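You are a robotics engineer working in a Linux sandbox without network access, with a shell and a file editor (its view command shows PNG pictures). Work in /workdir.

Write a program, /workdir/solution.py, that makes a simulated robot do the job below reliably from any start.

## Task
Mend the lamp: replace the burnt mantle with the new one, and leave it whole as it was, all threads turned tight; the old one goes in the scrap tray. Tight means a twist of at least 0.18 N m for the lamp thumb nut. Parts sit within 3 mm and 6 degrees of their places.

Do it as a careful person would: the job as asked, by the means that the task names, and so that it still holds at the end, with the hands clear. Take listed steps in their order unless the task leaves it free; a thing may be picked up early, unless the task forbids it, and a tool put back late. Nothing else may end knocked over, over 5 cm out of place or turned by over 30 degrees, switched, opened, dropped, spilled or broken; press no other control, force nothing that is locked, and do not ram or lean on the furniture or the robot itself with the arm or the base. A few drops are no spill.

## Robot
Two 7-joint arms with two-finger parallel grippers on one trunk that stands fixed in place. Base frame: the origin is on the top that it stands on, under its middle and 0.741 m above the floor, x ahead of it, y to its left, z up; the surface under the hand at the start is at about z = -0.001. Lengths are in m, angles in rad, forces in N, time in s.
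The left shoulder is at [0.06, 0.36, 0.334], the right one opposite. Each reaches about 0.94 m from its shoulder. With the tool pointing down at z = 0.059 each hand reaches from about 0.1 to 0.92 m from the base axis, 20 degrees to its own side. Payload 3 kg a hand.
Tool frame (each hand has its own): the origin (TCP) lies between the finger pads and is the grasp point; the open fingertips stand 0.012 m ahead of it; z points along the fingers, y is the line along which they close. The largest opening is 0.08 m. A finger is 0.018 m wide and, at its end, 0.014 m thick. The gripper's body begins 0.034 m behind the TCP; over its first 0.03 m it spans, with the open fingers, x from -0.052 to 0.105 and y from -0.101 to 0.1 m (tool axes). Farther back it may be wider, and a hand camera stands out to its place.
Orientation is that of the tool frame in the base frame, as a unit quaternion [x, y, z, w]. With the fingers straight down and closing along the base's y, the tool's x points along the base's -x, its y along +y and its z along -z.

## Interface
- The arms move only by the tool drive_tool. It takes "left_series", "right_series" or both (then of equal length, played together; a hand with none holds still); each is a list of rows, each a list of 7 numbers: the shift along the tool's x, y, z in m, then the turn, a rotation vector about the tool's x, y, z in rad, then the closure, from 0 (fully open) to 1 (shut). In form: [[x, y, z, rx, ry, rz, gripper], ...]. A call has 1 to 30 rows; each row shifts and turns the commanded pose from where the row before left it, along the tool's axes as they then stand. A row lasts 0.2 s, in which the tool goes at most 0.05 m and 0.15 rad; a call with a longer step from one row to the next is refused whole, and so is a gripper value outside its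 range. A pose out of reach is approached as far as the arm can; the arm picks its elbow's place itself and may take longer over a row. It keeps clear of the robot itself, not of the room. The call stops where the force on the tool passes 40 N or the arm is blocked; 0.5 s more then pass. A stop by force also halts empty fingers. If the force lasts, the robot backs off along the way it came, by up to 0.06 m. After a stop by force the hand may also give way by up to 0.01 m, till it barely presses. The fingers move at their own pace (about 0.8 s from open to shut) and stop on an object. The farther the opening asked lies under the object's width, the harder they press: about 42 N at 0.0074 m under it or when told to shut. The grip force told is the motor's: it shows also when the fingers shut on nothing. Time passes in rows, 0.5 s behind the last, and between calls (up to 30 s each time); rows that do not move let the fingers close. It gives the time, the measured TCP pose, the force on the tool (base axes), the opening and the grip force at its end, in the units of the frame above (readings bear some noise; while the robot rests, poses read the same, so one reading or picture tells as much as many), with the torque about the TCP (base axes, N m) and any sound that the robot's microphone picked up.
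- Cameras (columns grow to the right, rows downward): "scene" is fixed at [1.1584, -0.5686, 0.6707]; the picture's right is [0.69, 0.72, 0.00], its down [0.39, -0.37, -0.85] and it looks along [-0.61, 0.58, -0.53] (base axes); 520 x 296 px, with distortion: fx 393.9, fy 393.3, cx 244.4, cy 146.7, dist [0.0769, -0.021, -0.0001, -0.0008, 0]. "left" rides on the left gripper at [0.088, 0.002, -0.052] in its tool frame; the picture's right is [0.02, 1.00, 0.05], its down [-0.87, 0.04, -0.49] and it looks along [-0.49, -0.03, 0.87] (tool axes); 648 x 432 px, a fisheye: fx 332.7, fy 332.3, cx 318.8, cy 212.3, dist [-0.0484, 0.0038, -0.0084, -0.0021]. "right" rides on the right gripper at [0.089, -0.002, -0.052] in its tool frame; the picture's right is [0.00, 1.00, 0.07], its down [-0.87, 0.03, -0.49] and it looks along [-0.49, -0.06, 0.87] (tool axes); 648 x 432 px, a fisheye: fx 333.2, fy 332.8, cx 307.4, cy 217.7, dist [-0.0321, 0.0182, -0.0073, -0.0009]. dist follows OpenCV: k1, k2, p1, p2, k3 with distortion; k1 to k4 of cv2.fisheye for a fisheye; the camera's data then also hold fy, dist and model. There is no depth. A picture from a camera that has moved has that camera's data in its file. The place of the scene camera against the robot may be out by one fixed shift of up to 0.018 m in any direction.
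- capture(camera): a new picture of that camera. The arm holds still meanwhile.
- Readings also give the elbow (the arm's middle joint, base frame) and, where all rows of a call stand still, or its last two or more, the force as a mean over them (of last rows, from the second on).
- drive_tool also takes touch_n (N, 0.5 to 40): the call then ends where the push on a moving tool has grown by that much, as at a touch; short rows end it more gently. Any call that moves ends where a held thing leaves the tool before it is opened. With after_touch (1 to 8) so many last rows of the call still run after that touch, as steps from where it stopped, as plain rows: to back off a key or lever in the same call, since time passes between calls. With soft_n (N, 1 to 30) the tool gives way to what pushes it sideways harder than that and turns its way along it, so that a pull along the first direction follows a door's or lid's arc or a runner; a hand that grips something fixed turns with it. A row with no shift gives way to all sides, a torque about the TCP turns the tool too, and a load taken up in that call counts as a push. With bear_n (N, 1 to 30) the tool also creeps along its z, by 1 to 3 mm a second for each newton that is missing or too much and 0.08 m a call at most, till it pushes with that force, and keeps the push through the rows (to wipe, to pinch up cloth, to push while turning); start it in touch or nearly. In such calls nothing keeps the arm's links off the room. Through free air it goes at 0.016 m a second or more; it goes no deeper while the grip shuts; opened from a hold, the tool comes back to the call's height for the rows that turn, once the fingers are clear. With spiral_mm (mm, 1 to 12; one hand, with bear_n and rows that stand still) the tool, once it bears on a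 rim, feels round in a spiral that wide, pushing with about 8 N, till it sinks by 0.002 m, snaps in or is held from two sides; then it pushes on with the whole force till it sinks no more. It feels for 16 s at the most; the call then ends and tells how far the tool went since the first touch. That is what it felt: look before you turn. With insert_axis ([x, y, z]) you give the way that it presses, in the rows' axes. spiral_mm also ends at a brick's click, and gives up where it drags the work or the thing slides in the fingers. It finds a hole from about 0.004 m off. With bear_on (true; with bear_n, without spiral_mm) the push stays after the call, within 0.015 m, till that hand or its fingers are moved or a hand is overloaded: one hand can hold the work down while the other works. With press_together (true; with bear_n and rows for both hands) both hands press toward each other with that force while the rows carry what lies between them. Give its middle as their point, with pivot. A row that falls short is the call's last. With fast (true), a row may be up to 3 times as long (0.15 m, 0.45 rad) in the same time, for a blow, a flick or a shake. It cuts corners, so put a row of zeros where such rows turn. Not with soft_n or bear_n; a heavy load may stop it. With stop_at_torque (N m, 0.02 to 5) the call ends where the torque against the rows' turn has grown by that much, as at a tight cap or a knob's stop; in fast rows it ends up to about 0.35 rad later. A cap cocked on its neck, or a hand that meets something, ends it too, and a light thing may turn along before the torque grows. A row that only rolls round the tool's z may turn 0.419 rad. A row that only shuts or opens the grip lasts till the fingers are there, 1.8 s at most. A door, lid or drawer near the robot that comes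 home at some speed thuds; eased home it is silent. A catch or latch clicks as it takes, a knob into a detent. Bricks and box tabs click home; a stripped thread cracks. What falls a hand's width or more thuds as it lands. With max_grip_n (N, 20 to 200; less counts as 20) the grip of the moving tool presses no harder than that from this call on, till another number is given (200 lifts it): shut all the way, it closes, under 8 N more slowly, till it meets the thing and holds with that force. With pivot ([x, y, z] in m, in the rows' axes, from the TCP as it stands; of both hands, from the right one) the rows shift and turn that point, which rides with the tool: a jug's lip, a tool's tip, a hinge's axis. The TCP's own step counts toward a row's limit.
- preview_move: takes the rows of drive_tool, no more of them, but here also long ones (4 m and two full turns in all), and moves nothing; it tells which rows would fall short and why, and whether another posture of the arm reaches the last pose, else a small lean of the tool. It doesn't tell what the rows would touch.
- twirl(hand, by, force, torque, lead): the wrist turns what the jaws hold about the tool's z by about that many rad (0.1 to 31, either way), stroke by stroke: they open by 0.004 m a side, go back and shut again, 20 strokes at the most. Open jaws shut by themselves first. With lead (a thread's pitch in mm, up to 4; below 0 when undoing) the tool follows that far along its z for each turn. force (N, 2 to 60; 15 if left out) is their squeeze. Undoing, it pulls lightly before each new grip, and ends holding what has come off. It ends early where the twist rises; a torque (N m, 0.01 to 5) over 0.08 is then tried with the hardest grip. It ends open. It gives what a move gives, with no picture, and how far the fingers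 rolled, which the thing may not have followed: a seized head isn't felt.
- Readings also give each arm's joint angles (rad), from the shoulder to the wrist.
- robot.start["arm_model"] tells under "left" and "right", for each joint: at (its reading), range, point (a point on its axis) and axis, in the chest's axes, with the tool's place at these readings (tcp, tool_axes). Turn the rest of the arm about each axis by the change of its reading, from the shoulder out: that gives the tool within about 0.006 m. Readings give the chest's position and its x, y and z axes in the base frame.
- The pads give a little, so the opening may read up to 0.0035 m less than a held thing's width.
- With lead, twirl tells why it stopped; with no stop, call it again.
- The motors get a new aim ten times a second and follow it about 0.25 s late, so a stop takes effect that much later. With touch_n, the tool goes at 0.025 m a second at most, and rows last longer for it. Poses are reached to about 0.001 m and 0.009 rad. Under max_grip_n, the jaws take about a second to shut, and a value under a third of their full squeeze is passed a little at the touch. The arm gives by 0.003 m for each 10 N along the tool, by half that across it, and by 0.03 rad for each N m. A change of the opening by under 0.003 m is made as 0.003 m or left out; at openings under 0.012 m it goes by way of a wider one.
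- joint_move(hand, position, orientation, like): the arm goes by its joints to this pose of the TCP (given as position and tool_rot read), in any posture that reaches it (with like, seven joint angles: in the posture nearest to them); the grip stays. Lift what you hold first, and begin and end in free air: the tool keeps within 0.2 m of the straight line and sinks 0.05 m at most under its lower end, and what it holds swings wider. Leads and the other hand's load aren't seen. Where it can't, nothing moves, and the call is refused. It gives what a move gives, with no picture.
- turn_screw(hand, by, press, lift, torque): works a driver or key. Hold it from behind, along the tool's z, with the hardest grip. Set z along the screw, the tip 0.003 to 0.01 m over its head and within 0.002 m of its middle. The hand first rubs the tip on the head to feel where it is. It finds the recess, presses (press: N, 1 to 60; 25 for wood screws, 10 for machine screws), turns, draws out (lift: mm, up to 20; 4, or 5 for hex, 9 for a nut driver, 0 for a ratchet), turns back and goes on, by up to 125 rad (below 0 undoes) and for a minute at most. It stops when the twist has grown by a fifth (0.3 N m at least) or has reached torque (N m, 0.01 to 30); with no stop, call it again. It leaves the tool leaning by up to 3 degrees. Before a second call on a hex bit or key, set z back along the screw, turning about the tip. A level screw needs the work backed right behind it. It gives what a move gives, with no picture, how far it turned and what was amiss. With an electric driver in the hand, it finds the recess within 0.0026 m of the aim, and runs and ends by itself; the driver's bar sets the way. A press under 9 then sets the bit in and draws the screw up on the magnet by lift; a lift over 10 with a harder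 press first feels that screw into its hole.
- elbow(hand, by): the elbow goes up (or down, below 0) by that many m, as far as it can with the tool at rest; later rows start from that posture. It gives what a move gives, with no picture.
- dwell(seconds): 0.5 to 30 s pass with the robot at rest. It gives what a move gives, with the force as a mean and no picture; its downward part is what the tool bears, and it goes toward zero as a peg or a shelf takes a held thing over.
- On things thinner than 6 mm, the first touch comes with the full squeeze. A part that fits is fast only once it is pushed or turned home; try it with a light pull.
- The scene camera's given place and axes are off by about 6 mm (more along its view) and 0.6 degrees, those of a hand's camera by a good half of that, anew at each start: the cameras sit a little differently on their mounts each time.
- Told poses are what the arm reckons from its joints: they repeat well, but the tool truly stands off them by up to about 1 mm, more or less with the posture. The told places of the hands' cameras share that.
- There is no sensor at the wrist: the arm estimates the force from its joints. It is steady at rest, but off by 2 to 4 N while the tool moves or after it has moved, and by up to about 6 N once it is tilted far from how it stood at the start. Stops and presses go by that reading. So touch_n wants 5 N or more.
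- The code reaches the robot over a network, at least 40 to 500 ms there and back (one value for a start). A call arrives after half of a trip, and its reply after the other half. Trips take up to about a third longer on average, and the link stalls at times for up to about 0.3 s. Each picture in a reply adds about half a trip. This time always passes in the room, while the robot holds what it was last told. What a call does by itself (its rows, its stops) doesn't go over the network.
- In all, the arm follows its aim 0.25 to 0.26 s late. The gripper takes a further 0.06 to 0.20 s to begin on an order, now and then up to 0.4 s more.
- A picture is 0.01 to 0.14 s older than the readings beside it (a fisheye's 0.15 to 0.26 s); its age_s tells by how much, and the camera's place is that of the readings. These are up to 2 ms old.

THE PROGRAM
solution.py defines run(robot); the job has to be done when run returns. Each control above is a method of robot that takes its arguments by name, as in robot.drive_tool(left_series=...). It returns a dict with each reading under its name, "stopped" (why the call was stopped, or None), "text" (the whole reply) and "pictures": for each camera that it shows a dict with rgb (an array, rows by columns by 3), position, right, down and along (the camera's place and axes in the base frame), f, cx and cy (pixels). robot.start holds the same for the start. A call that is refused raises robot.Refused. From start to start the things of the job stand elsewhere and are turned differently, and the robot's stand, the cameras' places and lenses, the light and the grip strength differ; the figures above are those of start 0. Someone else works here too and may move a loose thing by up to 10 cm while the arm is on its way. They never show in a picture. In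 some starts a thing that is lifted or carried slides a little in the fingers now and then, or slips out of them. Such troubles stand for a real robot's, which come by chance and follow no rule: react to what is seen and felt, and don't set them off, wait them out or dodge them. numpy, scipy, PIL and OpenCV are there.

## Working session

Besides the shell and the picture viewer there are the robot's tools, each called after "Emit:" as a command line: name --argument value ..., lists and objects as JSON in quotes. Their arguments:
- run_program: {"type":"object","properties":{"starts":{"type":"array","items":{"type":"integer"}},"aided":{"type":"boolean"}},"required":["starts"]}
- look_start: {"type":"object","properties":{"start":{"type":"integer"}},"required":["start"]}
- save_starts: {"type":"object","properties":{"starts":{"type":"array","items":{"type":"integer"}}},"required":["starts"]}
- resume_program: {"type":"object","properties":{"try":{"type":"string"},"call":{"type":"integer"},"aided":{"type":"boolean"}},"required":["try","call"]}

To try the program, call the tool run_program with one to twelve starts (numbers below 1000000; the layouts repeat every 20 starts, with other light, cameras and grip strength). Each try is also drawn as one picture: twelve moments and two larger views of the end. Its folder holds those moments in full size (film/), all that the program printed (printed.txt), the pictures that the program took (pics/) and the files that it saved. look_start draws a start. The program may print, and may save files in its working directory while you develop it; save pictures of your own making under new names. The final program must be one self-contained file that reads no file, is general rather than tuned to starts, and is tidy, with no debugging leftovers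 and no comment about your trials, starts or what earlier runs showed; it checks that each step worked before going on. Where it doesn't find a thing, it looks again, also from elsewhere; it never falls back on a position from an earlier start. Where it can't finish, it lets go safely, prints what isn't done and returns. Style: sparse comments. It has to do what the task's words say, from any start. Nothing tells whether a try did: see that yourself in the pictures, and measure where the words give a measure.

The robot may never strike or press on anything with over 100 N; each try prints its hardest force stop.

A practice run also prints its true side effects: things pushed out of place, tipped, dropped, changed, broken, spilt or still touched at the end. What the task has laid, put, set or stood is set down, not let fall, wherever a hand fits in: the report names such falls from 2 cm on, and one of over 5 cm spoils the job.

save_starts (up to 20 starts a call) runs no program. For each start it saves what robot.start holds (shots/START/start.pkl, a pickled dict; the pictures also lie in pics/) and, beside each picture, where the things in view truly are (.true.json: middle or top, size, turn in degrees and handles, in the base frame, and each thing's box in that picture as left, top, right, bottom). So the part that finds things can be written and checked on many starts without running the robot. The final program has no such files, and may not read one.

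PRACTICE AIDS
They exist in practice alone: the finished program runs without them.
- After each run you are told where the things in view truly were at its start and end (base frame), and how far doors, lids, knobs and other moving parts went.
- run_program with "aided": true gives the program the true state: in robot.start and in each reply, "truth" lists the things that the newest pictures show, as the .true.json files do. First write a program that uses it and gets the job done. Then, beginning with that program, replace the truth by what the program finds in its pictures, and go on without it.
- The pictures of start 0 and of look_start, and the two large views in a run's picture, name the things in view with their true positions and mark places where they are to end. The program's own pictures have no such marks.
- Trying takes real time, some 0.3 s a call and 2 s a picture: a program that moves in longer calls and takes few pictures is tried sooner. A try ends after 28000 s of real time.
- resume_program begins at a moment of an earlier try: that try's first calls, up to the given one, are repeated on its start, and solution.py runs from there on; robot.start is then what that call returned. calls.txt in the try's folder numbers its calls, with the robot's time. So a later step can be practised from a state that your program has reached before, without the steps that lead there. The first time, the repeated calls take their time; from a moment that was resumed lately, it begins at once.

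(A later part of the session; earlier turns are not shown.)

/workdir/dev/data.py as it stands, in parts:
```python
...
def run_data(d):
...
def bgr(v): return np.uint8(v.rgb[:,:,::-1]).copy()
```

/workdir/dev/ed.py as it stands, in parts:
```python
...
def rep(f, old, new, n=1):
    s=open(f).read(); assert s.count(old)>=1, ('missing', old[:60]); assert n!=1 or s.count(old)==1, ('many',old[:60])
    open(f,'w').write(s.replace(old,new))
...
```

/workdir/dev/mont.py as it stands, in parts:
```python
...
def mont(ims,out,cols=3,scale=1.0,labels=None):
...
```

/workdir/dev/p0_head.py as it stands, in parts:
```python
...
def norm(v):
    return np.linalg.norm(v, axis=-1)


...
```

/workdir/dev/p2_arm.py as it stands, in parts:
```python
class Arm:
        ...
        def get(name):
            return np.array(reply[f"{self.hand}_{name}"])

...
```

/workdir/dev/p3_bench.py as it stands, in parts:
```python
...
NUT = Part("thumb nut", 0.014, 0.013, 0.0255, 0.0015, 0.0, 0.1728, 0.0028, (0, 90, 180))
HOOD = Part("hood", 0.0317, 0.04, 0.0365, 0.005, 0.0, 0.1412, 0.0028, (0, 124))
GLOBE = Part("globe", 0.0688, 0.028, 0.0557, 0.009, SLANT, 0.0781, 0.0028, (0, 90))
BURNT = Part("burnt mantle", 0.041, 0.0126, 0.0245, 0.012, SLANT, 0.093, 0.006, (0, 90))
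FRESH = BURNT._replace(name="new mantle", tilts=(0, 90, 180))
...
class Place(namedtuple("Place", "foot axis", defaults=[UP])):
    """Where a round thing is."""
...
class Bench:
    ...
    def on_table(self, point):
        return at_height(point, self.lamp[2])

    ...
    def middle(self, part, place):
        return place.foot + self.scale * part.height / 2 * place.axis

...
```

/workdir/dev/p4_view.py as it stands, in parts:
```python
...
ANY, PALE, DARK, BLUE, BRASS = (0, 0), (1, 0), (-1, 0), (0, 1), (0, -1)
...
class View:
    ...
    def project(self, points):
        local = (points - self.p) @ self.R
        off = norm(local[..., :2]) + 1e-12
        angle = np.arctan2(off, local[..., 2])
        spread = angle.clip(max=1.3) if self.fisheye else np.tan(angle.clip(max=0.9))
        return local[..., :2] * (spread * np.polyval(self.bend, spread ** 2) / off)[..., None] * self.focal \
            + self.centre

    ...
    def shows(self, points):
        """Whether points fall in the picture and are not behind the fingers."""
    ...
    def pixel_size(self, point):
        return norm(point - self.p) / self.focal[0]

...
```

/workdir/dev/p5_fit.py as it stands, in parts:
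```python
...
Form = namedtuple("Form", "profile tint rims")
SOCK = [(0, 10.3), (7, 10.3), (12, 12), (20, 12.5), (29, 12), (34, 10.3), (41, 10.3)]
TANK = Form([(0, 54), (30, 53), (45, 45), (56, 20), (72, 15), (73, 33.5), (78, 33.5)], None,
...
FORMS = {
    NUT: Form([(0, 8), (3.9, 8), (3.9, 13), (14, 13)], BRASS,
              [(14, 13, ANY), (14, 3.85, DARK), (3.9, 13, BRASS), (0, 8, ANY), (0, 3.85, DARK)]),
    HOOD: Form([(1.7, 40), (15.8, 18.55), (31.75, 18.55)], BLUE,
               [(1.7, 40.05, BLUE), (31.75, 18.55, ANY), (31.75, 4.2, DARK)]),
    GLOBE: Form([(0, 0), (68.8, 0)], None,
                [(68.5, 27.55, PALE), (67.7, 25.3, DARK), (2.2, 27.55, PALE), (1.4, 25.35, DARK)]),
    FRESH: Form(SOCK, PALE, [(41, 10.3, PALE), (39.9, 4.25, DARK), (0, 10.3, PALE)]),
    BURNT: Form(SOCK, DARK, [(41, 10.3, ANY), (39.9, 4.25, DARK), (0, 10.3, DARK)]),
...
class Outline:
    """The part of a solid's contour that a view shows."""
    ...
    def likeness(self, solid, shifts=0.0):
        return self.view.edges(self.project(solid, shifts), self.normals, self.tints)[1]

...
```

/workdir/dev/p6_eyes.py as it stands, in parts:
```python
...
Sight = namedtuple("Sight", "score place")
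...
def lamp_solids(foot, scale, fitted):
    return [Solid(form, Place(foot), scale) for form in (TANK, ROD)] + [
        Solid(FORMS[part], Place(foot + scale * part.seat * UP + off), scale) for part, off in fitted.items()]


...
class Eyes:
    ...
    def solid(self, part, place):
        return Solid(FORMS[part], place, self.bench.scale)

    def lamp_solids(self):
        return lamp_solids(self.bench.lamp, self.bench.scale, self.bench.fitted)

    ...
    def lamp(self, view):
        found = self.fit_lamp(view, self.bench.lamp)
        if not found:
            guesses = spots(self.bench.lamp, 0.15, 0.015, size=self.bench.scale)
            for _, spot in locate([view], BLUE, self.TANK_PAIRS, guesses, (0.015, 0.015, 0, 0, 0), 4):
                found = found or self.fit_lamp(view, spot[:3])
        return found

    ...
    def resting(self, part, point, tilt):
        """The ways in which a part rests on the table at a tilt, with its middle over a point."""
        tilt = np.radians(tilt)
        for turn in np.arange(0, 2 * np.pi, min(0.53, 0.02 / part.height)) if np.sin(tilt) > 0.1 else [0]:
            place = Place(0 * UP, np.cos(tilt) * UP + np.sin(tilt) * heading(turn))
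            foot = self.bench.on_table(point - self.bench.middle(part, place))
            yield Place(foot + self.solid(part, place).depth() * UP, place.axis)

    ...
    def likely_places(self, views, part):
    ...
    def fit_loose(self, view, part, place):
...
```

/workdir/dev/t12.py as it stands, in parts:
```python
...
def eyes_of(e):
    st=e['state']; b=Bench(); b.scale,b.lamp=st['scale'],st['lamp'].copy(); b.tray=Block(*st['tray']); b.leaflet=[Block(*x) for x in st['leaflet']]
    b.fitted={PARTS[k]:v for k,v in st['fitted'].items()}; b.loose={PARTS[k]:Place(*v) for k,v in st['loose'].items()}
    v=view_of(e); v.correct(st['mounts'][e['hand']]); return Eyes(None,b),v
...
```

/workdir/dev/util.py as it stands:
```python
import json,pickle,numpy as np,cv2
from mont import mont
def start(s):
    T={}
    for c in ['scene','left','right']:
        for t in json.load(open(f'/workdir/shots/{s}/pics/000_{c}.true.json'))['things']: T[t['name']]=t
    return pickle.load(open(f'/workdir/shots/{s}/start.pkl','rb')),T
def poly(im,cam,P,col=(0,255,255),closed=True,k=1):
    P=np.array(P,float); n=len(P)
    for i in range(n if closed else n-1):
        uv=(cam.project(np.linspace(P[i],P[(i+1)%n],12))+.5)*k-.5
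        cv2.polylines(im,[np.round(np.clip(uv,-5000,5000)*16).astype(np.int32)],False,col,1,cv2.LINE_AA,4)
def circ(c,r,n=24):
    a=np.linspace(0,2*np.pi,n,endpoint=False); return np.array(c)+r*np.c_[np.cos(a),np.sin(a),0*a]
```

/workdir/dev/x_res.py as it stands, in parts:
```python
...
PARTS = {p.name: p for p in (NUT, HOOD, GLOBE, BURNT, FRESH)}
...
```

```bash
cd /workdir/dev && cat x_log.py x_rec.py x_quiet.py restore.py mk_resume.py t12.py ed.py brief.py; cat /tmp/body.py /tmp/crop.py
```

```text
import pickle, copy, time
np.set_printoptions(precision=4, suppress=True, linewidth=200)
NOW = [0.0]
CALLS = [0]
LASTT = [{}]
def note(*a):
    print("%6.1f #%d" % (NOW[0], CALLS[0]), *a)
TRUE = {"thumb nut": "lamp thumb nut", "hood": "lamp hood", "globe": "lamp globe", "burnt mantle": "burnt mantle", "new mantle": "new mantle"}
def truth(r):
    t = r.get('truth') or []
    t = t['things'] if isinstance(t, dict) else t
    return {x['name']: x for x in t}
class Spy:
    def __init__(s, robot):
        s._r = robot; s.start = robot.start; s.Refused = robot.Refused
    def __getattr__(s, name):
        f = getattr(s._r, name)
        def call(**k):
            r = f(**k); CALLS[0] += 1
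            NOW[0] = r.get('t', NOW[0]); LASTT[0] = truth(r)
            if name != 'capture':
                extra = [l[:170] for l in r['text'].split('\n') if l and not l.startswith(('left', 'right', 'chest', 't:', 'stops so far', 'every row is')) and 'changed by as much' not in l]
                if extra: note('      !', name, ' | '.join(extra))
            return r
        return call
_run = run
def run(robot):
    _run(Spy(robot))
    note('end, cpu %.0f' % time.process_time())

LOG = []
_capture = Eyes.capture
def capture(self, arm=None):
    import traceback
    v = _capture(self, arm); j = JOB[0]; b = self.bench
    tag = '/'.join(f.name for f in traceback.extract_stack() if hasattr(Job, f.name) and f.name not in ('look', 'search', 'transfer'))
    LOG.append(dict(n=CALLS[0], tag=tag, hand=arm.hand if arm else 'scene', t=NOW[0], T=LASTT[0], held=j.held and j.held.name, grip=j.grip and tuple(j.grip), state=state_of(j),
                    **(dict(p=arm.pose.p, R=arm.pose.R, yaw=arm.pose.yaw, width=arm.width, q=arm.joints) if arm else {})))
    pickle.dump(LOG, open('log.pkl', 'wb'))
    if b.table and not TAB: TAB.append(1); np.save('table.npy', np.float16(b.table.depth))
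    return v
Eyes.capture = capture
JOB = []; TAB = []
def state_of(j):
    b = j.bench
    return copy.deepcopy(dict(scale=b.scale, lamp=b.lamp, tray=b.tray and tuple(b.tray), leaflet=b.leaflet and [tuple(x) for x in b.leaflet], fitted={p.name: o for p, o in b.fitted.items()},
                loose={p.name: tuple(o) for p, o in b.loose.items()}, mounts=j.eyes.mounts, home=j.home, facing=j.facing, hand=j.arm.hand, held=j.held and j.held.name, grip=j.grip and tuple(j.grip)))
_init = Job.__init__
def init(self, robot):
    _init(self, robot); JOB.append(self); pickle.dump(robot.start, open('start.pkl', 'wb'))
Job.__init__ = init

_note=note; LINES=[]
def note(*a):
    LINES.append('%6.1f #%d '%(NOW[0],CALLS[0])+('rss %d '%(__import__('resource').getrusage(0).ru_maxrss//1024) if str(a[0])[:3] in ('STE','end') else '')+' '.join(map(str,a))); open('notes.txt','w').write('\n'.join(LINES)+'\n')

from data import *
PARTS={p.name:p for p in (NUT,HOOD,GLOBE,BURNT,FRESH)}
def job_at(d,n):
    S,L=run_data(d); e=[x for x in L if x['n']<=n and x['hand']!='scene'][-1]; st=e['state']
    j=Job(NS(start=S)); b=j.bench
    b.scale,b.lamp=st['scale'],st['lamp']; b.tray=Block(*st['tray']); b.leaflet=[Block(*x) for x in st['leaflet']]
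    b.fitted={PARTS[k]:v for k,v in st['fitted'].items()}; b.loose={PARTS[k]:Place(*v) for k,v in st['loose'].items()}
    b.table=Table.__new__(Table); b.table.depth=np.float32(np.load('/workdir/runs/'+d+'/table.npy'))
    j.eyes.mounts=st['mounts']; j.home,j.facing=st['home'],st['facing']
    j.arm=j.arms[st['hand']=='right']; j.held=PARTS.get(st['held']); j.grip=st['grip'] and Place(*st['grip'])
    a=j.arm; a.pose=a.aim=Pose.of(e['p'],e['R'],e['yaw']); a.joints=e['q']; a.width=e['width']
    idle=j.arms[a is j.arms[0]]; pk=Pose([0.4,idle.kin.shoulder[1],0.62],-np.sign(idle.kin.shoulder[1])*np.pi/2); idle.joints=idle.kin.postures([pk])[0][0]; idle.swing=lambda *a:None; j.parked=[idle.park()]
    v=view_of(e); v.correct(j.eyes.mounts[e['hand']])
    return j,v,e
# usage: mk_resume.py run n body.py   (state of the last capture with index <= n; body defines pre(job, robot) -> first step index or None)
import sys,pickle,base64,zlib,numpy as np,os
d='/workdir/runs/'+sys.argv[1]; n=int(sys.argv[2])
L=pickle.load(open(d+'/log.pkl','rb')); S=pickle.load(open(d+'/start.pkl','rb'))
e=[x for x in L if x['n']<=n and x['hand']!='scene'][-1]
blob=base64.b64encode(zlib.compress(pickle.dumps((e['state'],{k:S[k] for k in ('arm_model','chest position','chest axes')},np.uint8(np.load(d+'/table.npy').clip(0,255)))))).decode()
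open('/workdir/dev/x_res.py','w').write('''
import base64, zlib
ST, S0, TB = pickle.loads(zlib.decompress(base64.b64decode(%r)))
PARTS = {p.name: p for p in (NUT, HOOD, GLOBE, BURNT, FRESH)}
%s
_init2 = Job.__init__; _steps = Job.steps
def init2(j, robot):
    robot.start = {**S0, **robot.start}
    _init2(j, robot); b = j.bench; st = ST; j._robot = robot
    b.scale, b.lamp = st['scale'], st['lamp']; b.tray = Block(*st['tray']); b.leaflet = [Block(*x) for x in st['leaflet']]
    b.fitted = {PARTS[k]: v for k, v in st['fitted'].items()}; b.loose = {PARTS[k]: Place(*v) for k, v in st['loose'].items()}
    b.table = Table.__new__(Table); b.table.depth = np.float32(TB)
    j.eyes.mounts = st['mounts']; j.home, j.facing = st['home'], st['facing']
    j.arm = j.arms[st['hand'] == 'right']; j.held = PARTS.get(st['held']); j.grip = st['grip'] and Place(*st['grip'])
    j.arm.closure = 1.0 if j.held else float(np.clip(1 - j.arm.width / OPENING, 0, 1))
    idle = j.arms[j.arm is j.arms[0]]; idle.swing = lambda *a: None; j.parked = [idle.park()]
    if j.held: j.arm.held_width = j.arm.width
def steps(j):
    k = pre(j, j._robot)
    if k is None: j.withdraw = lambda: None
    return [] if k is None else _steps(j)[k]
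Job.__init__ = init2; Job.steps = steps
''' % (blob, open(sys.argv[3]).read()))
os.system('/workdir/dev/build.sh x_res.py'); print('state of', e['n'], e['tag'])
from restore import *
import data
np.set_printoptions(precision=2,suppress=True,linewidth=220)
def eyes_of(e):
    st=e['state']; b=Bench(); b.scale,b.lamp=st['scale'],st['lamp'].copy(); b.tray=Block(*st['tray']); b.leaflet=[Block(*x) for x in st['leaflet']]
    b.fitted={PARTS[k]:v for k,v in st['fitted'].items()}; b.loose={PARTS[k]:Place(*v) for k,v in st['loose'].items()}
    v=view_of(e); v.correct(st['mounts'][e['hand']]); return Eyes(None,b),v
def after_fit(runs):
    for d in runs:
        S,L=run_data(d)
        for a,e in zip(L,L[1:]):
            if a['held'] and not e['held'] and ('put_on' in a['tag'] or 'start_nut' in a['tag']): yield d,PARTS[a['held']],e
def best(ey,v,part,first=False):
    b=ey.bench; out=[]
    for h in np.arange(0, b.scale * (ROD_TOP - part.seat) + 0.01, 0.02):
        b.fitted[part]=h*UP; f=ey.fit_lamp(v,b.lamp); out.append((f.scores[-1],1e3*f.x[4]) if f else (0,0))
        if first: break
    return max(out)
RUNS=sorted(sum((glob.glob('/workdir/runs/%s_*'%r) for r in ('018','019','024','026')),[]))
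if __name__=='__main__':
    old=FORMS[FRESH]; W=(1,1)
    for d,part,e in after_fit(RUNS):
        if part is not FRESH: continue
        r=[]
        for form in (old, Form(SOCK,W,[(41,10.3,W),(39.9,4.25,DARK),(0,10.3,W)]), Form(SOCK,(1,2),[(41,10.3,ANY),(39.9,4.25,DARK),(0,10.3,W)])):
            FORMS[FRESH]=form; ey,v=eyes_of(e); r+=best(ey,v,part,True)
        print(d[-3:],np.array(r))
import re
def rep(f, old, new, n=1):
    s=open(f).read(); assert s.count(old)>=1, ('missing', old[:60]); assert n!=1 or s.count(old)==1, ('many',old[:60])
    open(f,'w').write(s.replace(old,new))
def fun(f, name, new):
    """replace def/class `name` (any indentation) by new text"""
    s=open(f).read()
    ms=list(re.finditer(r'^( *)(def|class) %s\b'%name,s,re.M)); assert len(ms)==1,(name,len(ms)); m=ms[0]
    ind=len(m.group(1)); e=re.search(r'\n+(?= {0,%d}[^ \n])'%ind,s[m.end():]); end=m.end()+e.start() if e else len(s.rstrip('\n'))
    if new is None: open(f,'w').write(s[:m.start()].rstrip('\n')+s[end:])
    else: open(f,'w').write(s[:m.start()]+new.strip('\n')+s[end:])
import sys,re,glob
keys=sys.argv[2].split(',') if len(sys.argv)>2 else ['ASTRAY','SEARCH','AGAIN','!','carried']
for d in sorted(glob.glob('/workdir/runs/%s*'%sys.argv[1])):
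    print('==',d.split('/')[-1], open(d+'/printed.txt').read()[-600:].strip())
    try: L=open(d+'/notes.txt').read().split('\n')
    except: continue
    for l in L:
        if any(k in l for k in keys) and 'torque grew' not in l: print(re.sub(' +',' ',l)[:190])
def tr(part):
    t=LASTT[0].get(TRUE[part.name]); note('TRUTH',part.name,t and {k:t[k] for k in t if k not in('name','box')})
def shots(j,part):
    b=j.bench; m=b.middle(part,b.loose[part])
    for yaw in j.arm.yaws(m,1.4)[1:-1]:
        for p in (Pose(m+0.06*UP,yaw,0.3),):
            if j.options(part,[p],part).costs()[0]<8 and j.travel(p): j.look(); tr(part)
def cycle(j,part,rev):
    b=j.bench; f=j.find
    def find(p):
        f(p); foot,axis=b.loose[p]
        if rev(axis): b.loose[p]=Place(foot+b.scale*p.height*axis,-axis)
    j.find=find; find(part); j.pick_up(part); j.find=f
    j.set_aside(); pl=j.grip.carried_by(j.arm.pose); note('RELEASE tilt',np.degrees(np.arccos(pl.axis[2])),j.arm.pose.lean,j.arm.pose.p)
    b.loose[part]=Place(b.on_table(b.middle(part,pl))); j.let_go(); tr(part); j.find(part); shots(j,part)
    return pl.axis*[1,1,0]
def pre(j, robot):
    for part in (FRESH,NUT,GLOBE):
        try:
            a=cycle(j,part,lambda ax: ax[2]>0)
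            cycle(j,part,lambda ax: ax@a<0 or ax[2]>0.9)
        except (Failed,Lost) as e:
            note('FAILED',repr(e)); j.let_go()
from t12 import *
TRUE = {"nut": "lamp thumb nut", "hood": "lamp hood", "globe": "lamp globe", "burnt": "burnt mantle", "new": "new mantle"}
S,L=run_data(sys.argv[1]); ims=[]; lab=[]
for spec in sys.argv[2:]:
    nm,a,b=spec.split(':')
    for e in L:
        t=e['T'].get(TRUE[nm])
        if int(a)<=e['n']<=int(b) and t and not e['held']:
            ey,v=eyes_of(e); m=np.array(t['middle']); c=v.project(m).astype(int); h=int({'globe':0.06,'hood':0.06,'nut':0.025}.get(nm,0.035)/v.pixel_size(m))
            x0,y0=np.clip(c[0]-h,0,648-2*h),np.clip(c[1]-h,0,432-2*h); ims.append(cv2.resize(bgr(v)[y0:y0+2*h,x0:x0+2*h],(180,180),interpolation=cv2.INTER_CUBIC)); lab.append(e['n'])
mont(ims[:18],'/tmp/a.png',6,1,lab)
```

```bash
cd /workdir/dev && sed -i "s/t\['middle'\]/t['centre']/" /tmp/crop.py && cp /tmp/crop.py crop.py && ./py crop.py 029_start301 new:20:62 nut:84:96 && grep -E "TRUTH|RELEASE|FAILED" ../runs/029_start301/notes.txt | cut -c1-200 | head -40
```

```text
 327.1 #18 RELEASE tilt 108.59920554649194 [0.0044 0.8585 0.002 ] [0.3756 0.0525 0.0186]
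 329.7 #20 TRUTH new mantle {'centre': [0.367, 0.05, 0.012], 'size': [0.027, 0.027, 0.045], 'yaw': 88.0, 'tilt': 96, 'foot_top_z': [-0.008, 0.032]}
 353.4 #25 TRUTH new mantle {'centre': [0.367, 0.05, 0.012], 'size': [0.027, 0.027, 0.045], 'yaw': 88.0, 'tilt': 96, 'foot_top_z': [-0.008, 0.032]}
 358.8 #28 TRUTH new mantle {'centre': [0.367, 0.05, 0.012], 'size': [0.027, 0.027, 0.045], 'yaw': 88.0, 'tilt': 96, 'foot_top_z': [-0.008, 0.032]}
 363.5 #31 TRUTH new mantle {'centre': [0.367, 0.05, 0.012], 'size': [0.027, 0.027, 0.045], 'yaw': 88.0, 'tilt': 96, 'foot_top_z': [-0.008, 0.032]}
 410.4 #50 RELEASE tilt 47.911192927526386 [-0.0072  1.0218 -0.0041] [0.3732 0.0555 0.0281]
 412.8 #52 TRUTH new mantle {'centre': [0.383, 0.057, 0.012], 'size': [0.027, 0.027, 0.045], 'yaw': 98.0, 'tilt': 96, 'foot_top_z': [-0.008, 0.032]}
 426.0 #56 TRUTH new mantle {'centre': [0.383, 0.057, 0.012], 'size': [0.027, 0.027, 0.045], 'yaw': 98.0, 'tilt': 96, 'foot_top_z': [-0.008, 0.032]}
 431.3 #59 TRUTH new mantle {'centre': [0.383, 0.057, 0.012], 'size': [0.027, 0.027, 0.045], 'yaw': 98.0, 'tilt': 96, 'foot_top_z': [-0.008, 0.032]}
 436.4 #62 TRUTH new mantle {'centre': [0.383, 0.057, 0.012], 'size': [0.027, 0.027, 0.045], 'yaw': 98.0, 'tilt': 96, 'foot_top_z': [-0.008, 0.032]}
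 472.8 #82 RELEASE tilt 108.3999956220864 [0.0005 0.8561 0.0002] [0.5834 0.1199 0.018 ]
 475.0 #84 TRUTH thumb nut {'centre': [0.584, 0.113, 0.014], 'size': [0.028, 0.028, 0.015], 'yaw': 113.0, 'tilt': 90, 'foot_top_z': [-0.003, 0.031]}
 505.7 #96 FAILED Failed('there is no room for the hand')
 527.5 #115 FAILED Failed('the fingers do not get round the globe')
```

View /tmp/a.png

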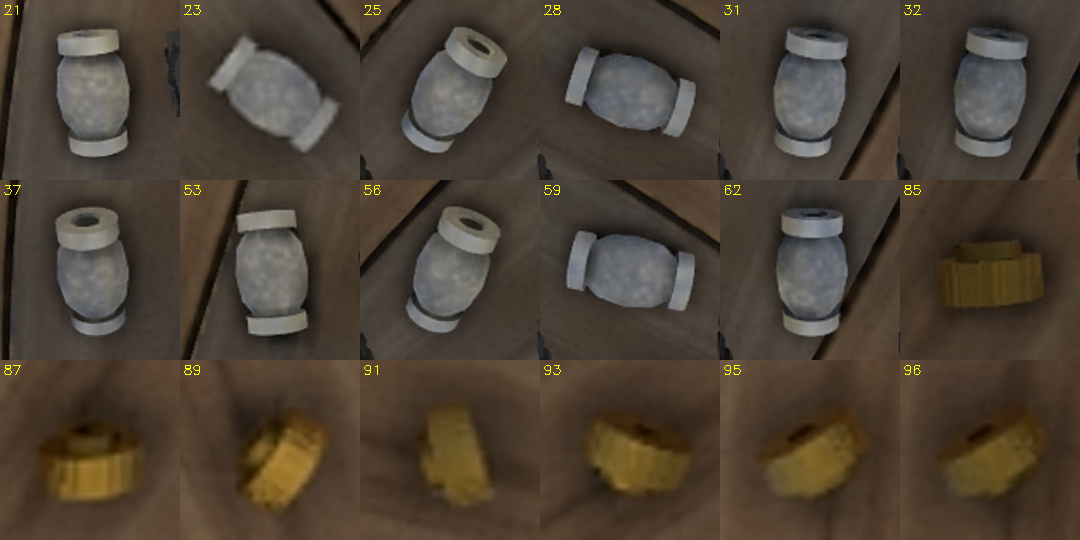

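```bash
cd /workdir/dev && ls ../runs/028_start301 && cat ../runs/028_start301/printed.txt | tail -5 && cat data.py mont.py | head -60 && cat > /tmp/c2.py <<'E'
from t12 import *
S,L=run_data('029_start301'); ims=[];lab=[]
for e in L:
    t=e['T'].get('new mantle')
    if e['n'] in (1,2,3,4,5,6,7,8,25,28,59,37) and t and not e['held']:
        ey,v=eyes_of(e); m=np.array(t['centre']); c=v.project(m).astype(int); h=int(0.03/v.pixel_size(m))
        x0,y0=np.clip(c[0]-h,0,648-2*h),np.clip(c[1]-h,0,432-2*h); ims.append(cv2.resize(bgr(v)[y0:y0+2*h,x0:x0+2*h],(360,360),interpolation=cv2.INTER_CUBIC)); lab.append(e['n']); print(e['n'],h,t)
mont(ims[:6],'/tmp/a.png',3,1,lab)
E
./py /tmp/c2.py
```

```text
calls.txt
film
film.png
log.pkl
notes.txt
pics
printed.txt
solution.py
start.pkl
table.npy
Stopped: the globe is nowhere to be seen. Not done: fitting the globe, fitting the hood, fitting the thumb nut, tightening the thumb nut, checking the lamp.
import os,glob,json,pickle,types,sys,time
exec(''.join(open('/workdir/dev/'+f).read() for f in sorted(os.listdir('/workdir/dev')) if f[0]=='p' and f[1].isdigit()))
from util import poly,circ; from mont import mont; from cam import load
np.set_printoptions(precision=2,suppress=True,linewidth=200)
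def note(*a): pass
def run_data(d):
    d='/workdir/runs/'+d if not d.startswith('/') else d
    L=pickle.load(open(d+'/log.pkl','rb')); S=pickle.load(open(d+'/start.pkl','rb'))
    fs=sorted([f for f in glob.glob(d+'/pics/*.png') if not os.path.basename(f).startswith('000')],key=lambda f:int(os.path.basename(f).split('_')[0]))
    i=0
    for e in L:
        while not fs[i].endswith(e['hand']+'.png'): i+=1
        e['file']=fs[i]; i+=1
    return S,L
NS=types.SimpleNamespace
def view_of(e):
    return View(load(e['file']),NS(hand=e['hand'],pose=Pose.of(e['p'],e['R'],e['yaw']),width=e['width']))
def start_views(S):
    return [View(S['pictures']['scene'])]+[View(S['pictures'][h],Arm(NS(start=S),h)) for h in ('left','right')]
def bgr(v): return np.uint8(v.rgb[:,:,::-1]).copy()
import sys,cv2,numpy as np
def mont(ims,out,cols=3,scale=1.0,labels=None):
    ims=[cv2.resize(i,None,fx=scale,fy=scale,interpolation=cv2.INTER_CUBIC if scale>1 else cv2.INTER_AREA) for i in ims]
    h=max(i.shape[0] for i in ims);w=max(i.shape[1] for i in ims)
    rows=(len(ims)+cols-1)//cols
    M=np.zeros((rows*h,cols*w,3),np.uint8)
    for k,i in enumerate(ims):
        r,c=divmod(k,cols);M[r*h:r*h+i.shape[0],c*w:c*w+i.shape[1]]=i
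        if labels: cv2.putText(M,str(labels[k]),(c*w+3,r*h+14),0,0.45,(0,255,255),1)
    cv2.imwrite(out,M)
if __name__=='__main__':
    out,cols,scale,flip=sys.argv[1],int(sys.argv[2]),float(sys.argv[3]),int(sys.argv[4])
    ims=[cv2.imread(f) for f in sys.argv[5:]]
    if flip: ims=[i[::-1,::-1] for i in ims]
    mont(ims,out,cols,scale,[f.split('/')[-1] for f in sys.argv[5:]])
1 22 {'name': 'new mantle', 'centre': [0.596, -0.027, 0.022], 'size': [0.027, 0.027, 0.045], 'yaw': 108.0, 'tilt': 0, 'foot_top_z': [0.0, 0.044]}
3 26 {'name': 'new mantle', 'centre': [0.596, -0.027, 0.022], 'size': [0.027, 0.027, 0.045], 'yaw': 108.0, 'tilt': 0, 'foot_top_z': [0.0, 0.044]}
7 83 {'name': 'new mantle', 'centre': [0.596, -0.027, 0.022], 'size': [0.027, 0.027, 0.045], 'yaw': 108.0, 'tilt': 0, 'foot_top_z': [0.0, 0.044]}
25 65 {'name': 'new mantle', 'centre': [0.367, 0.05, 0.012], 'size': [0.027, 0.027, 0.045], 'yaw': 88.0, 'tilt': 96, 'foot_top_z': [-0.008, 0.032]}
28 64 {'name': 'new mantle', 'centre': [0.367, 0.05, 0.012], 'size': [0.027, 0.027, 0.045], 'yaw': 88.0, 'tilt': 96, 'foot_top_z': [-0.008, 0.032]}
37 65 {'name': 'new mantle', 'centre': [0.367, 0.05, 0.012], 'size': [0.027, 0.027, 0.045], 'yaw': 88.0, 'tilt': 96, 'foot_top_z': [-0.008, 0.032]}
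59 64 {'name': 'new mantle', 'centre': [0.383, 0.057, 0.012], 'size': [0.027, 0.027, 0.045], 'yaw': 98.0, 'tilt': 96, 'foot_top_z': [-0.008, 0.032]}
```

View /tmp/a.png

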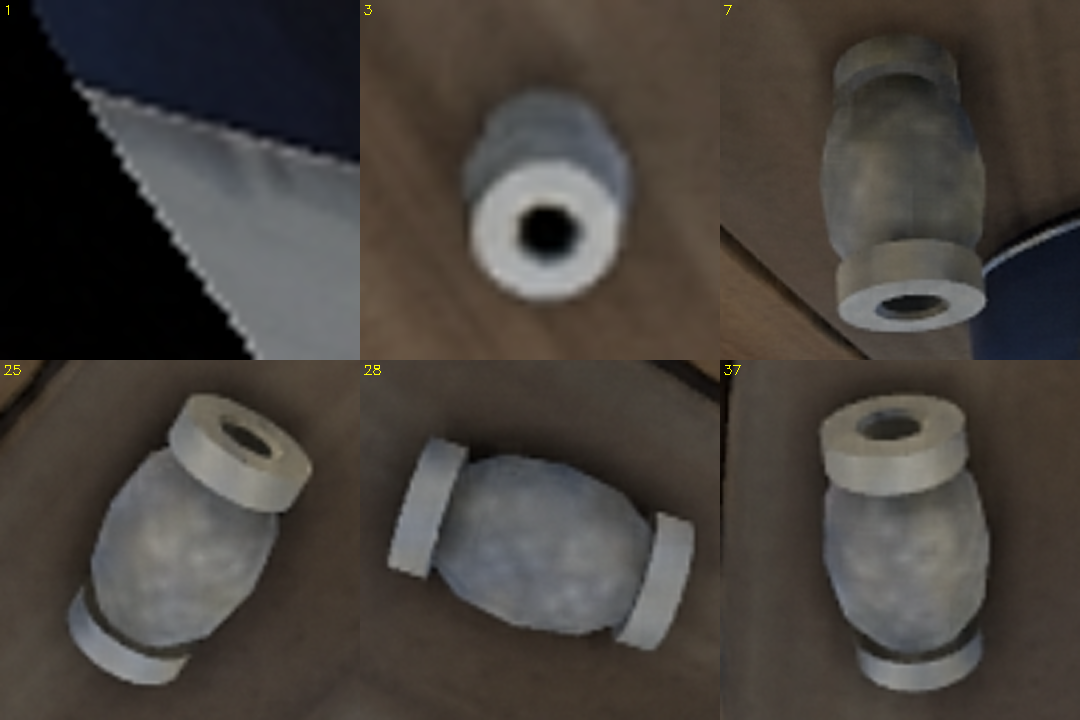

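```bash
cd /workdir/dev && cat > t13.py <<'E'
from t12 import *
TRUE = {NUT: "lamp thumb nut", HOOD: "lamp hood", GLOBE: "lamp globe", BURNT: "burnt mantle", FRESH: "new mantle"}
def draw(ey,v,part,place,half=0.03,size=360):
    m=ey.bench.middle(part,place); c=v.project(m); h=half/v.pixel_size(m); k=size/(2*h)
    M=np.array([[k,0,size/2-k*c[0]],[0,k,size/2-k*c[1]]]); im=cv2.warpAffine(bgr(v),M,(size,size),flags=cv2.INTER_CUBIC)
    o=Outline(v,ey.solid(part,place),ey.lamp_solids()); l=o.likeness(ey.solid(part,place))
    for p,w in zip(o.pixels,l): cv2.circle(im,tuple(np.int32(np.round(M@[*p,1]))),1,(0,int(255*w),int(255*(1-w))),-1)
    return im
E
cat > /tmp/c3.py <<'E'
from t13 import *
import data
S,L=run_data('029_start301'); ims=[];lab=[]
def sock(t,r0,r1,h1,r2,tint=PALE):
    half=[(0,10.3),(t,10.3),(t,r0),(h1,r1)]
    return Form(half+[(20.5,r2)]+[(41-h,r) for h,r in half[::-1]],tint,[(41,10.3,tint),(39.9,4.25,DARK),(0,10.3,tint),(1.1,4.25,DARK),(t,10.3,ANY),(41-t,10.3,ANY)])
for e in L:
    t=e['T'].get('new mantle')
    if e['n'] in (7,21,25,28,59,37) and t and not e['held']:
        ey,v=eyes_of(e); m=np.array(t['centre']); ey.bench.loose.pop(FRESH,None)
        FORMS[FRESH]=sock(4.7,7.8,11.6,12,12.5)
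        s=max((ey.fit_loose(v,FRESH,p) for p in ey.resting(FRESH,m,t['tilt'])),key=score_of)
        s=ey.fit_loose(v,FRESH,s.place)
        print(e['n'],'%.2f'%s.score,1e3*(ey.bench.middle(FRESH,s.place)-m),s.place.axis)
        ims.append(draw(ey,v,FRESH,s.place)); lab.append(e['n'])
mont(ims[:6],'/tmp/a.png',3,1,lab)
E
./py /tmp/c3.py
```

```text
7 0.57 [ 0.48 -0.22  0.01] [0. 0. 1.]
21 0.45 [-0.11 -0.68  0.81] [ 0.99  0.02 -0.1 ]
25 0.38 [ 0.75 -0.43 -0.1 ] [ 0.99 -0.04 -0.1 ]
28 0.36 [-0.6  -0.2   0.78] [ 0.99 -0.08 -0.1 ]
37 0.38 [ 0.06 -0.57 -0.81] [ 0.99  0.01 -0.1 ]
59 0.55 [-0.23  0.4   0.51] [-0.98 -0.18 -0.1 ]
```

View /tmp/a.png

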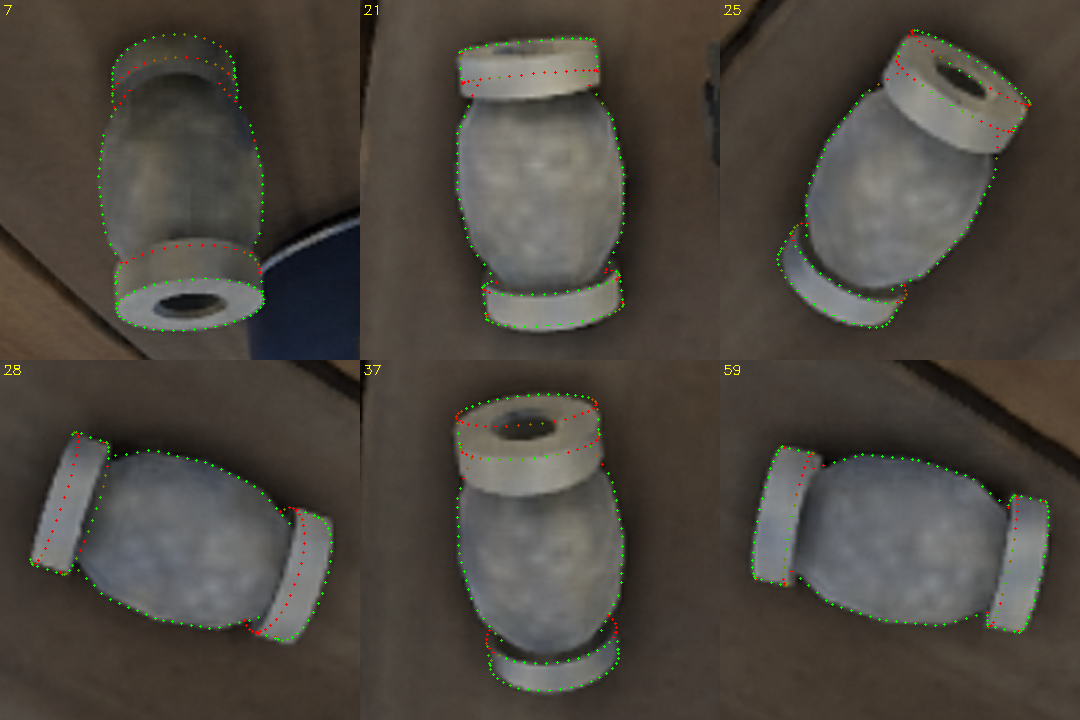

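```bash
cd /workdir/dev && cat > /tmp/e.py <<'E'
import sys; sys.path.insert(0,'/workdir/dev')
from ed import *
rep('p5_fit.py','SOCK = [(0, 10.3), (7, 10.3), (12, 12), (20, 12.5), (29, 12), (34, 10.3), (41, 10.3)]','SOCK = [(0, 10.3), (5, 10.3), (5, 8), (12, 11.6), (20.5, 12.5), (29, 11.6), (36, 8), (36, 10.3), (41, 10.3)]')
rep('p5_fit.py','[(41, 10.3, PALE), (39.9, 4.25, DARK), (0, 10.3, PALE)]','[(41, 10.3, PALE), (39.9, 4.25, DARK), (0, 10.3, PALE), (1.1, 4.25, DARK)]')
E
cp p5_fit.py /tmp/p5_old.py; cp p6_eyes.py /tmp/p6_old.py; cp p7_job.py /tmp/p7_old.py; cp p3_bench.py /tmp/p3_old.py; python3 /tmp/e.py; cat > /tmp/c4.py <<'E'
from t13 import *
ims=[];lab=[]
for d,part,a,b in (('029_start301',FRESH,20,62),('029_start301',NUT,84,96),('028_start301',GLOBE,209,240)):
  S,L=run_data(d); k=0
  for e in L:
    t=e['T'].get(TRUE[part]) if d[2]=='9' else dict(centre=None)
    if a<=e['n']<=b and t and not e['held']:
        ey,v=eyes_of(e)
        if t['centre'] is None:
            ims.append(cv2.resize(bgr(v),(360,240))); lab.append(e['n']); print(e['n'],ey.bench.loose[part],ey.bench.lamp); continue
        m=np.array(t['centre']); ey.bench.loose.pop(part,None)
        ss=sorted((ey.fit_loose(v,part,p) for p in ey.resting(part,m,90)),key=score_of); s=ss[-1]
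        s2=ey.fit_loose(v,part,s.place)
        print(e['n'],part.name,'%.2f %.2f'%(s.score,s2.score),1e3*(ey.bench.middle(part,s.place)-m),s.place.axis)
mont(ims[:12],'/tmp/a.png',3,1,lab)
E
./py /tmp/c4.py
```

```text
21 new mantle 0.50 0.50 [ 0.27 -0.67  1.12] [1.   0.02 0.  ]
23 new mantle 0.56 0.56 [-0.82 -0.02  0.95] [ 1.   -0.01  0.  ]
25 new mantle 0.57 0.58 [ 0.15 -0.47 -0.25] [ 1.   -0.01  0.  ]
28 new mantle 0.53 0.54 [-0.45 -0.41  0.32] [ 1.   -0.03  0.  ]
31 new mantle 0.60 0.60 [-0.14 -0.59  1.  ] [1.   0.02 0.  ]
32 new mantle 0.60 0.60 [-0.1  -0.57  0.9 ] [1.   0.02 0.  ]
37 new mantle 0.58 0.58 [-0.66 -0.57 -0.77] [1.   0.02 0.  ]
53 new mantle 0.62 0.62 [-0.59 -0.11  0.87] [-0.98 -0.18  0.  ]
56 new mantle 0.56 0.57 [ 0.13  0.1  -0.64] [-0.99 -0.16  0.  ]
59 new mantle 0.58 0.57 [-0.96  0.68  1.35] [-0.99 -0.13  0.  ]
62 new mantle 0.62 0.62 [0.03 0.14 0.8 ] [-0.98 -0.18  0.  ]
85 thumb nut 0.25 0.37 [ 4.5   1.64 -0.4 ] [-0.89 -0.46  0.  ]
87 thumb nut 0.35 0.35 [ 0.15 -0.42 -0.3 ] [0.91 0.41 0.  ]
89 thumb nut 0.25 0.27 [ 5.29 14.06 -0.24] [0.17 0.99 0.  ]
91 thumb nut 0.37 0.37 [-0.53 -0.53 -0.27] [0.93 0.37 0.  ]
93 thumb nut 0.38 0.38 [ 0.27  0.13 -0.32] [0.92 0.4  0.  ]
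95 thumb nut 0.43 0.44 [ 0.48  0.16 -0.33] [0.92 0.4  0.  ]
96 thumb nut 0.42 0.42 [ 0.36  0.16 -0.3 ] [0.92 0.39 0.  ]
210 Place(foot=array([ 0.44,  0.17, -0.  ]), axis=array([0., 0., 1.])) [ 0.47 -0.05 -0.  ]
212 Place(foot=array([ 0.44,  0.17, -0.  ]), axis=array([0., 0., 1.])) [ 0.47 -0.05 -0.  ]
214 Place(foot=array([ 0.44,  0.17, -0.  ]), axis=array([0., 0., 1.])) [ 0.47 -0.05 -0.  ]
216 Place(foot=array([ 0.44,  0.17, -0.  ]), axis=array([0., 0., 1.])) [ 0.47 -0.05 -0.  ]
218 Place(foot=array([ 0.44,  0.17, -0.  ]), axis=array([0., 0., 1.])) [ 0.47 -0.05 -0.  ]
220 Place(foot=array([ 0.44,  0.17, -0.  ]), axis=array([0., 0., 1.])) [ 0.47 -0.05 -0.  ]
222 Place(foot=array([ 0.44,  0.17, -0.  ]), axis=array([0., 0., 1.])) [ 0.47 -0.05 -0.  ]
224 Place(foot=array([ 0.44,  0.17, -0.  ]), axis=array([0., 0., 1.])) [ 0.47 -0.05 -0.  ]
226 Place(foot=array([ 0.44,  0.17, -0.  ]), axis=array([0., 0., 1.])) [ 0.47 -0.05 -0.  ]
228 Place(foot=array([ 0.44,  0.17, -0.  ]), axis=array([0., 0., 1.])) [ 0.47 -0.05 -0.  ]
230 Place(foot=array([ 0.44,  0.17, -0.  ]), axis=array([0., 0., 1.])) [ 0.47 -0.05 -0.  ]
232 Place(foot=array([ 0.44,  0.17, -0.  ]), axis=array([0., 0., 1.])) [ 0.47 -0.05 -0.  ]
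234 Place(foot=array([ 0.44,  0.17, -0.  ]), axis=array([0., 0., 1.])) [ 0.47 -0.05 -0.  ]
236 Place(foot=array([ 0.44,  0.17, -0.  ]), axis=array([0., 0., 1.])) [ 0.47 -0.05 -0.  ]
238 Place(foot=array([ 0.44,  0.17, -0.  ]), axis=array([0., 0., 1.])) [ 0.47 -0.05 -0.  ]
```

View /tmp/a.png

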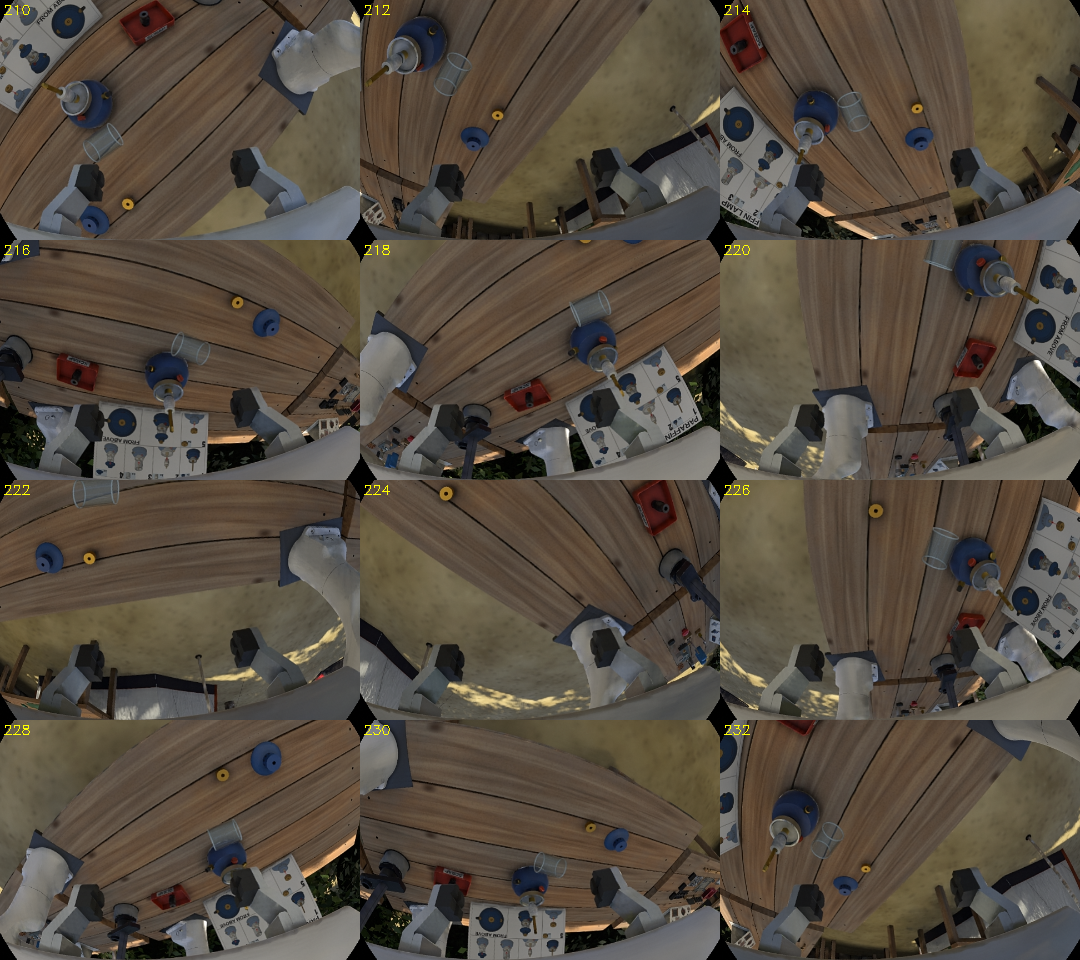

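```bash
cd /workdir/dev && nproc && cat > t14.py <<'E'
from t13 import *
from multiprocessing import Pool
CASES=(('029_start301',FRESH,20,62),('029_start301',NUT,84,96),('028_start301',GLOBE,209,240))
def all_sights(ey,v,part):
    return [ey.fit_loose(v,part,p) for p in ey.likely_places([v],part)]
def one(a):
    d,name,n=a; part=PARTS[name]; S,L=run_data(d); e=[x for x in L if x['n']==n][0]
    ey,v=eyes_of(e); b=ey.bench; t=e['T'].get(TRUE[part]); m=np.array(t['centre']) if t else np.array([0.475,0.05,0.03])
    b.loose[part]=Place(b.on_table(m+[0.05,0.08,0])); t0=time.process_time()
    ss=all_sights(ey,v,part); near=[norm(b.middle(part,s.place)-m)<(0.012 if t else 0.04) for s in ss]
    good=max([s for s,k in zip(ss,near) if k]+[Sight(0,Place(m))],key=score_of); bad=max([s for s,k in zip(ss,near) if not k],key=score_of)
    return '%d %s shown %d  true %.2f %s %s | false %.2f %s %s  %d %.0fs'%(n,name,v.shows(m),good.score,1e3*(b.middle(part,good.place)-m),good.place.axis,bad.score,bad.place.foot[:2]-b.lamp[:2],bad.place.axis[2:],len(ss),time.process_time()-t0)
if __name__=='__main__':
    jobs=[(d,part.name,e['n']) for d,part,a,b in CASES for e in run_data(d)[1] if a<=e['n']<=b and not e['held'] and (len(sys.argv)<2 or sys.argv[1] in part.name)]
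    with Pool(4) as P: print('\n'.join(P.map(one,jobs)))
E
time ./py t14.py
```

```text
2
21 new mantle shown 1  true 0.50 [ 0.24 -0.67  1.12] [1.   0.02 0.  ] | false 0.26 [-0.02  0.21] [0.]  196 10s
23 new mantle shown 1  true 0.56 [-0.83  0.    0.96] [ 1.   -0.01  0.  ] | false 0.25 [-0.11  0.09] [0.]  196 6s
25 new mantle shown 1  true 0.57 [ 0.15 -0.46 -0.24] [ 1.   -0.01  0.  ] | false 0.25 [-0.08 -0.1 ] [0.]  196 11s
28 new mantle shown 1  true 0.54 [-0.46 -0.41  0.32] [ 1.   -0.03  0.  ] | false 0.31 [0.21 0.18] [0.]  196 9s
31 new mantle shown 1  true 0.60 [-0.13 -0.58  0.99] [1.   0.02 0.  ] | false 0.22 [-0.16  0.1 ] [0.]  196 10s
32 new mantle shown 1  true 0.60 [-0.13 -0.59  0.97] [1.   0.02 0.  ] | false 0.22 [-0.16  0.1 ] [0.]  196 11s
37 new mantle shown 1  true 0.58 [-0.65 -0.58 -0.76] [1.   0.02 0.  ] | false 0.28 [-0.01  0.22] [0.]  196 10s
53 new mantle shown 1  true 0.62 [-0.6  -0.11  0.85] [-0.98 -0.18  0.  ] | false 0.29 [ 0.   -0.08] [0.]  196 8s
56 new mantle shown 1  true 0.56 [ 0.16  0.13 -0.56] [-0.99 -0.16  0.  ] | false 0.30 [-0.04 -0.06] [0.]  196 10s
59 new mantle shown 1  true 0.56 [-0.94  0.64  1.34] [-0.99 -0.14  0.  ] | false 0.27 [0.22 0.15] [0.]  196 10s
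62 new mantle shown 1  true 0.61 [0.04 0.14 0.77] [-0.98 -0.18  0.  ] | false 0.35 [-0.04  0.19] [0.]  196 10s
85 thumb nut shown 1  true 0.25 [ 4.47  1.6  -0.41] [-0.89 -0.46  0.  ] | false 0.25 [ 0.06 -0.06] [0.]  99 5s
87 thumb nut shown 1  true 0.36 [ 0.16 -0.44 -0.31] [0.91 0.41 0.  ] | false 0.26 [0.25 0.11] [0.]  99 4s
89 thumb nut shown 1  true 0.22 [ 1.77  1.9  -6.75] [ 0. -0. -1.] | false 0.35 [0.2  0.22] [0.]  99 4s
91 thumb nut shown 1  true 0.38 [-0.46 -0.69 -0.29] [0.93 0.37 0.  ] | false 0.29 [0.23 0.15] [0.]  99 4s
93 thumb nut shown 1  true 0.38 [ 0.3   0.1  -0.33] [0.92 0.39 0.  ] | false 0.29 [-0.06  0.03] [0.]  99 4s
95 thumb nut shown 1  true 0.43 [ 0.48  0.17 -0.33] [0.92 0.4  0.  ] | false 0.49 [ 0.04 -0.04] [0.]  99 4s
96 thumb nut shown 1  true 0.42 [ 0.32  0.17 -0.3 ] [0.92 0.39 0.  ] | false 0.51 [ 0.04 -0.04] [0.]  99 4s
210 globe shown 1  true 0.20 [-18.42   9.08 -30.25] [-0.92  0.39  0.  ] | false 0.23 [0.06 0.11] [0.]  300 15s
212 globe shown 1  true 0.19 [ -8.79   8.67 -30.22] [ 0.9  -0.44  0.  ] | false 0.24 [0.08 0.11] [0.]  300 15s
214 globe shown 1  true 0.15 [ 7.15 17.73  7.34] [0. 0. 1.] | false 0.24 [0.19 0.22] [0.]  300 15s
216 globe shown 1  true 0.11 [21.09 16.41  7.29] [0. 0. 1.] | false 0.17 [0.08 0.08] [0.]  300 15s
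218 globe shown 1  true 0.11 [  0.69  23.25 -30.37] [-0.6 -0.8  0. ] | false 0.22 [0.02 0.09] [0.]  300 15s
220 globe shown 1  true 0.10 [-15.06  12.69   7.09] [0. 0. 1.] | false 0.24 [0.08 0.06] [0.]  300 15s
222 globe shown 1  true 0.11 [ 32.57 -18.72   7.15] [0. 0. 1.] | false 0.26 [0.1  0.09] [0.]  300 16s
224 globe shown 0  true 0.00 [ 0.    0.   37.59] [0. 0. 1.] | false 0.22 [-0.23  0.09] [0.]  300 14s
226 globe shown 1  true 0.11 [ 23.62  -1.68 -30.4 ] [1. 0. 0.] | false 0.23 [0.07 0.06] [0.]  300 15s
228 globe shown 1  true 0.00 [ 0.    0.   37.59] [0. 0. 1.] | false 0.22 [0.08 0.07] [0.]  300 15s
230 globe shown 1  true 0.00 [ 0.    0.   37.59] [0. 0. 1.] | false 0.15 [0.27 0.27] [0.]  300 14s
232 globe shown 1  true 0.20 [  1.4    8.95 -30.48] [ 0.98 -0.2   0.  ] | false 0.31 [ 0.04 -0.01] [0.]  300 14s
234 globe shown 1  true 0.13 [-27.43  26.39   7.09] [0. 0. 1.] | false 0.23 [0.11 0.06] [0.]  300 13s
236 globe shown 1  true 0.16 [ 12.25  -4.54 -30.5 ] [0.14 0.99 0.  ] | false 0.22 [0.01 0.11] [0.]  300 15s
238 globe shown 1  true 0.14 [-24.9   -3.87 -30.58] [-0.06 -1.    0.  ] | false 0.19 [0.04 0.12] [0.]  300 15s
real	3m15.796s
user	5m52.168s
sys	0m2.076s
```

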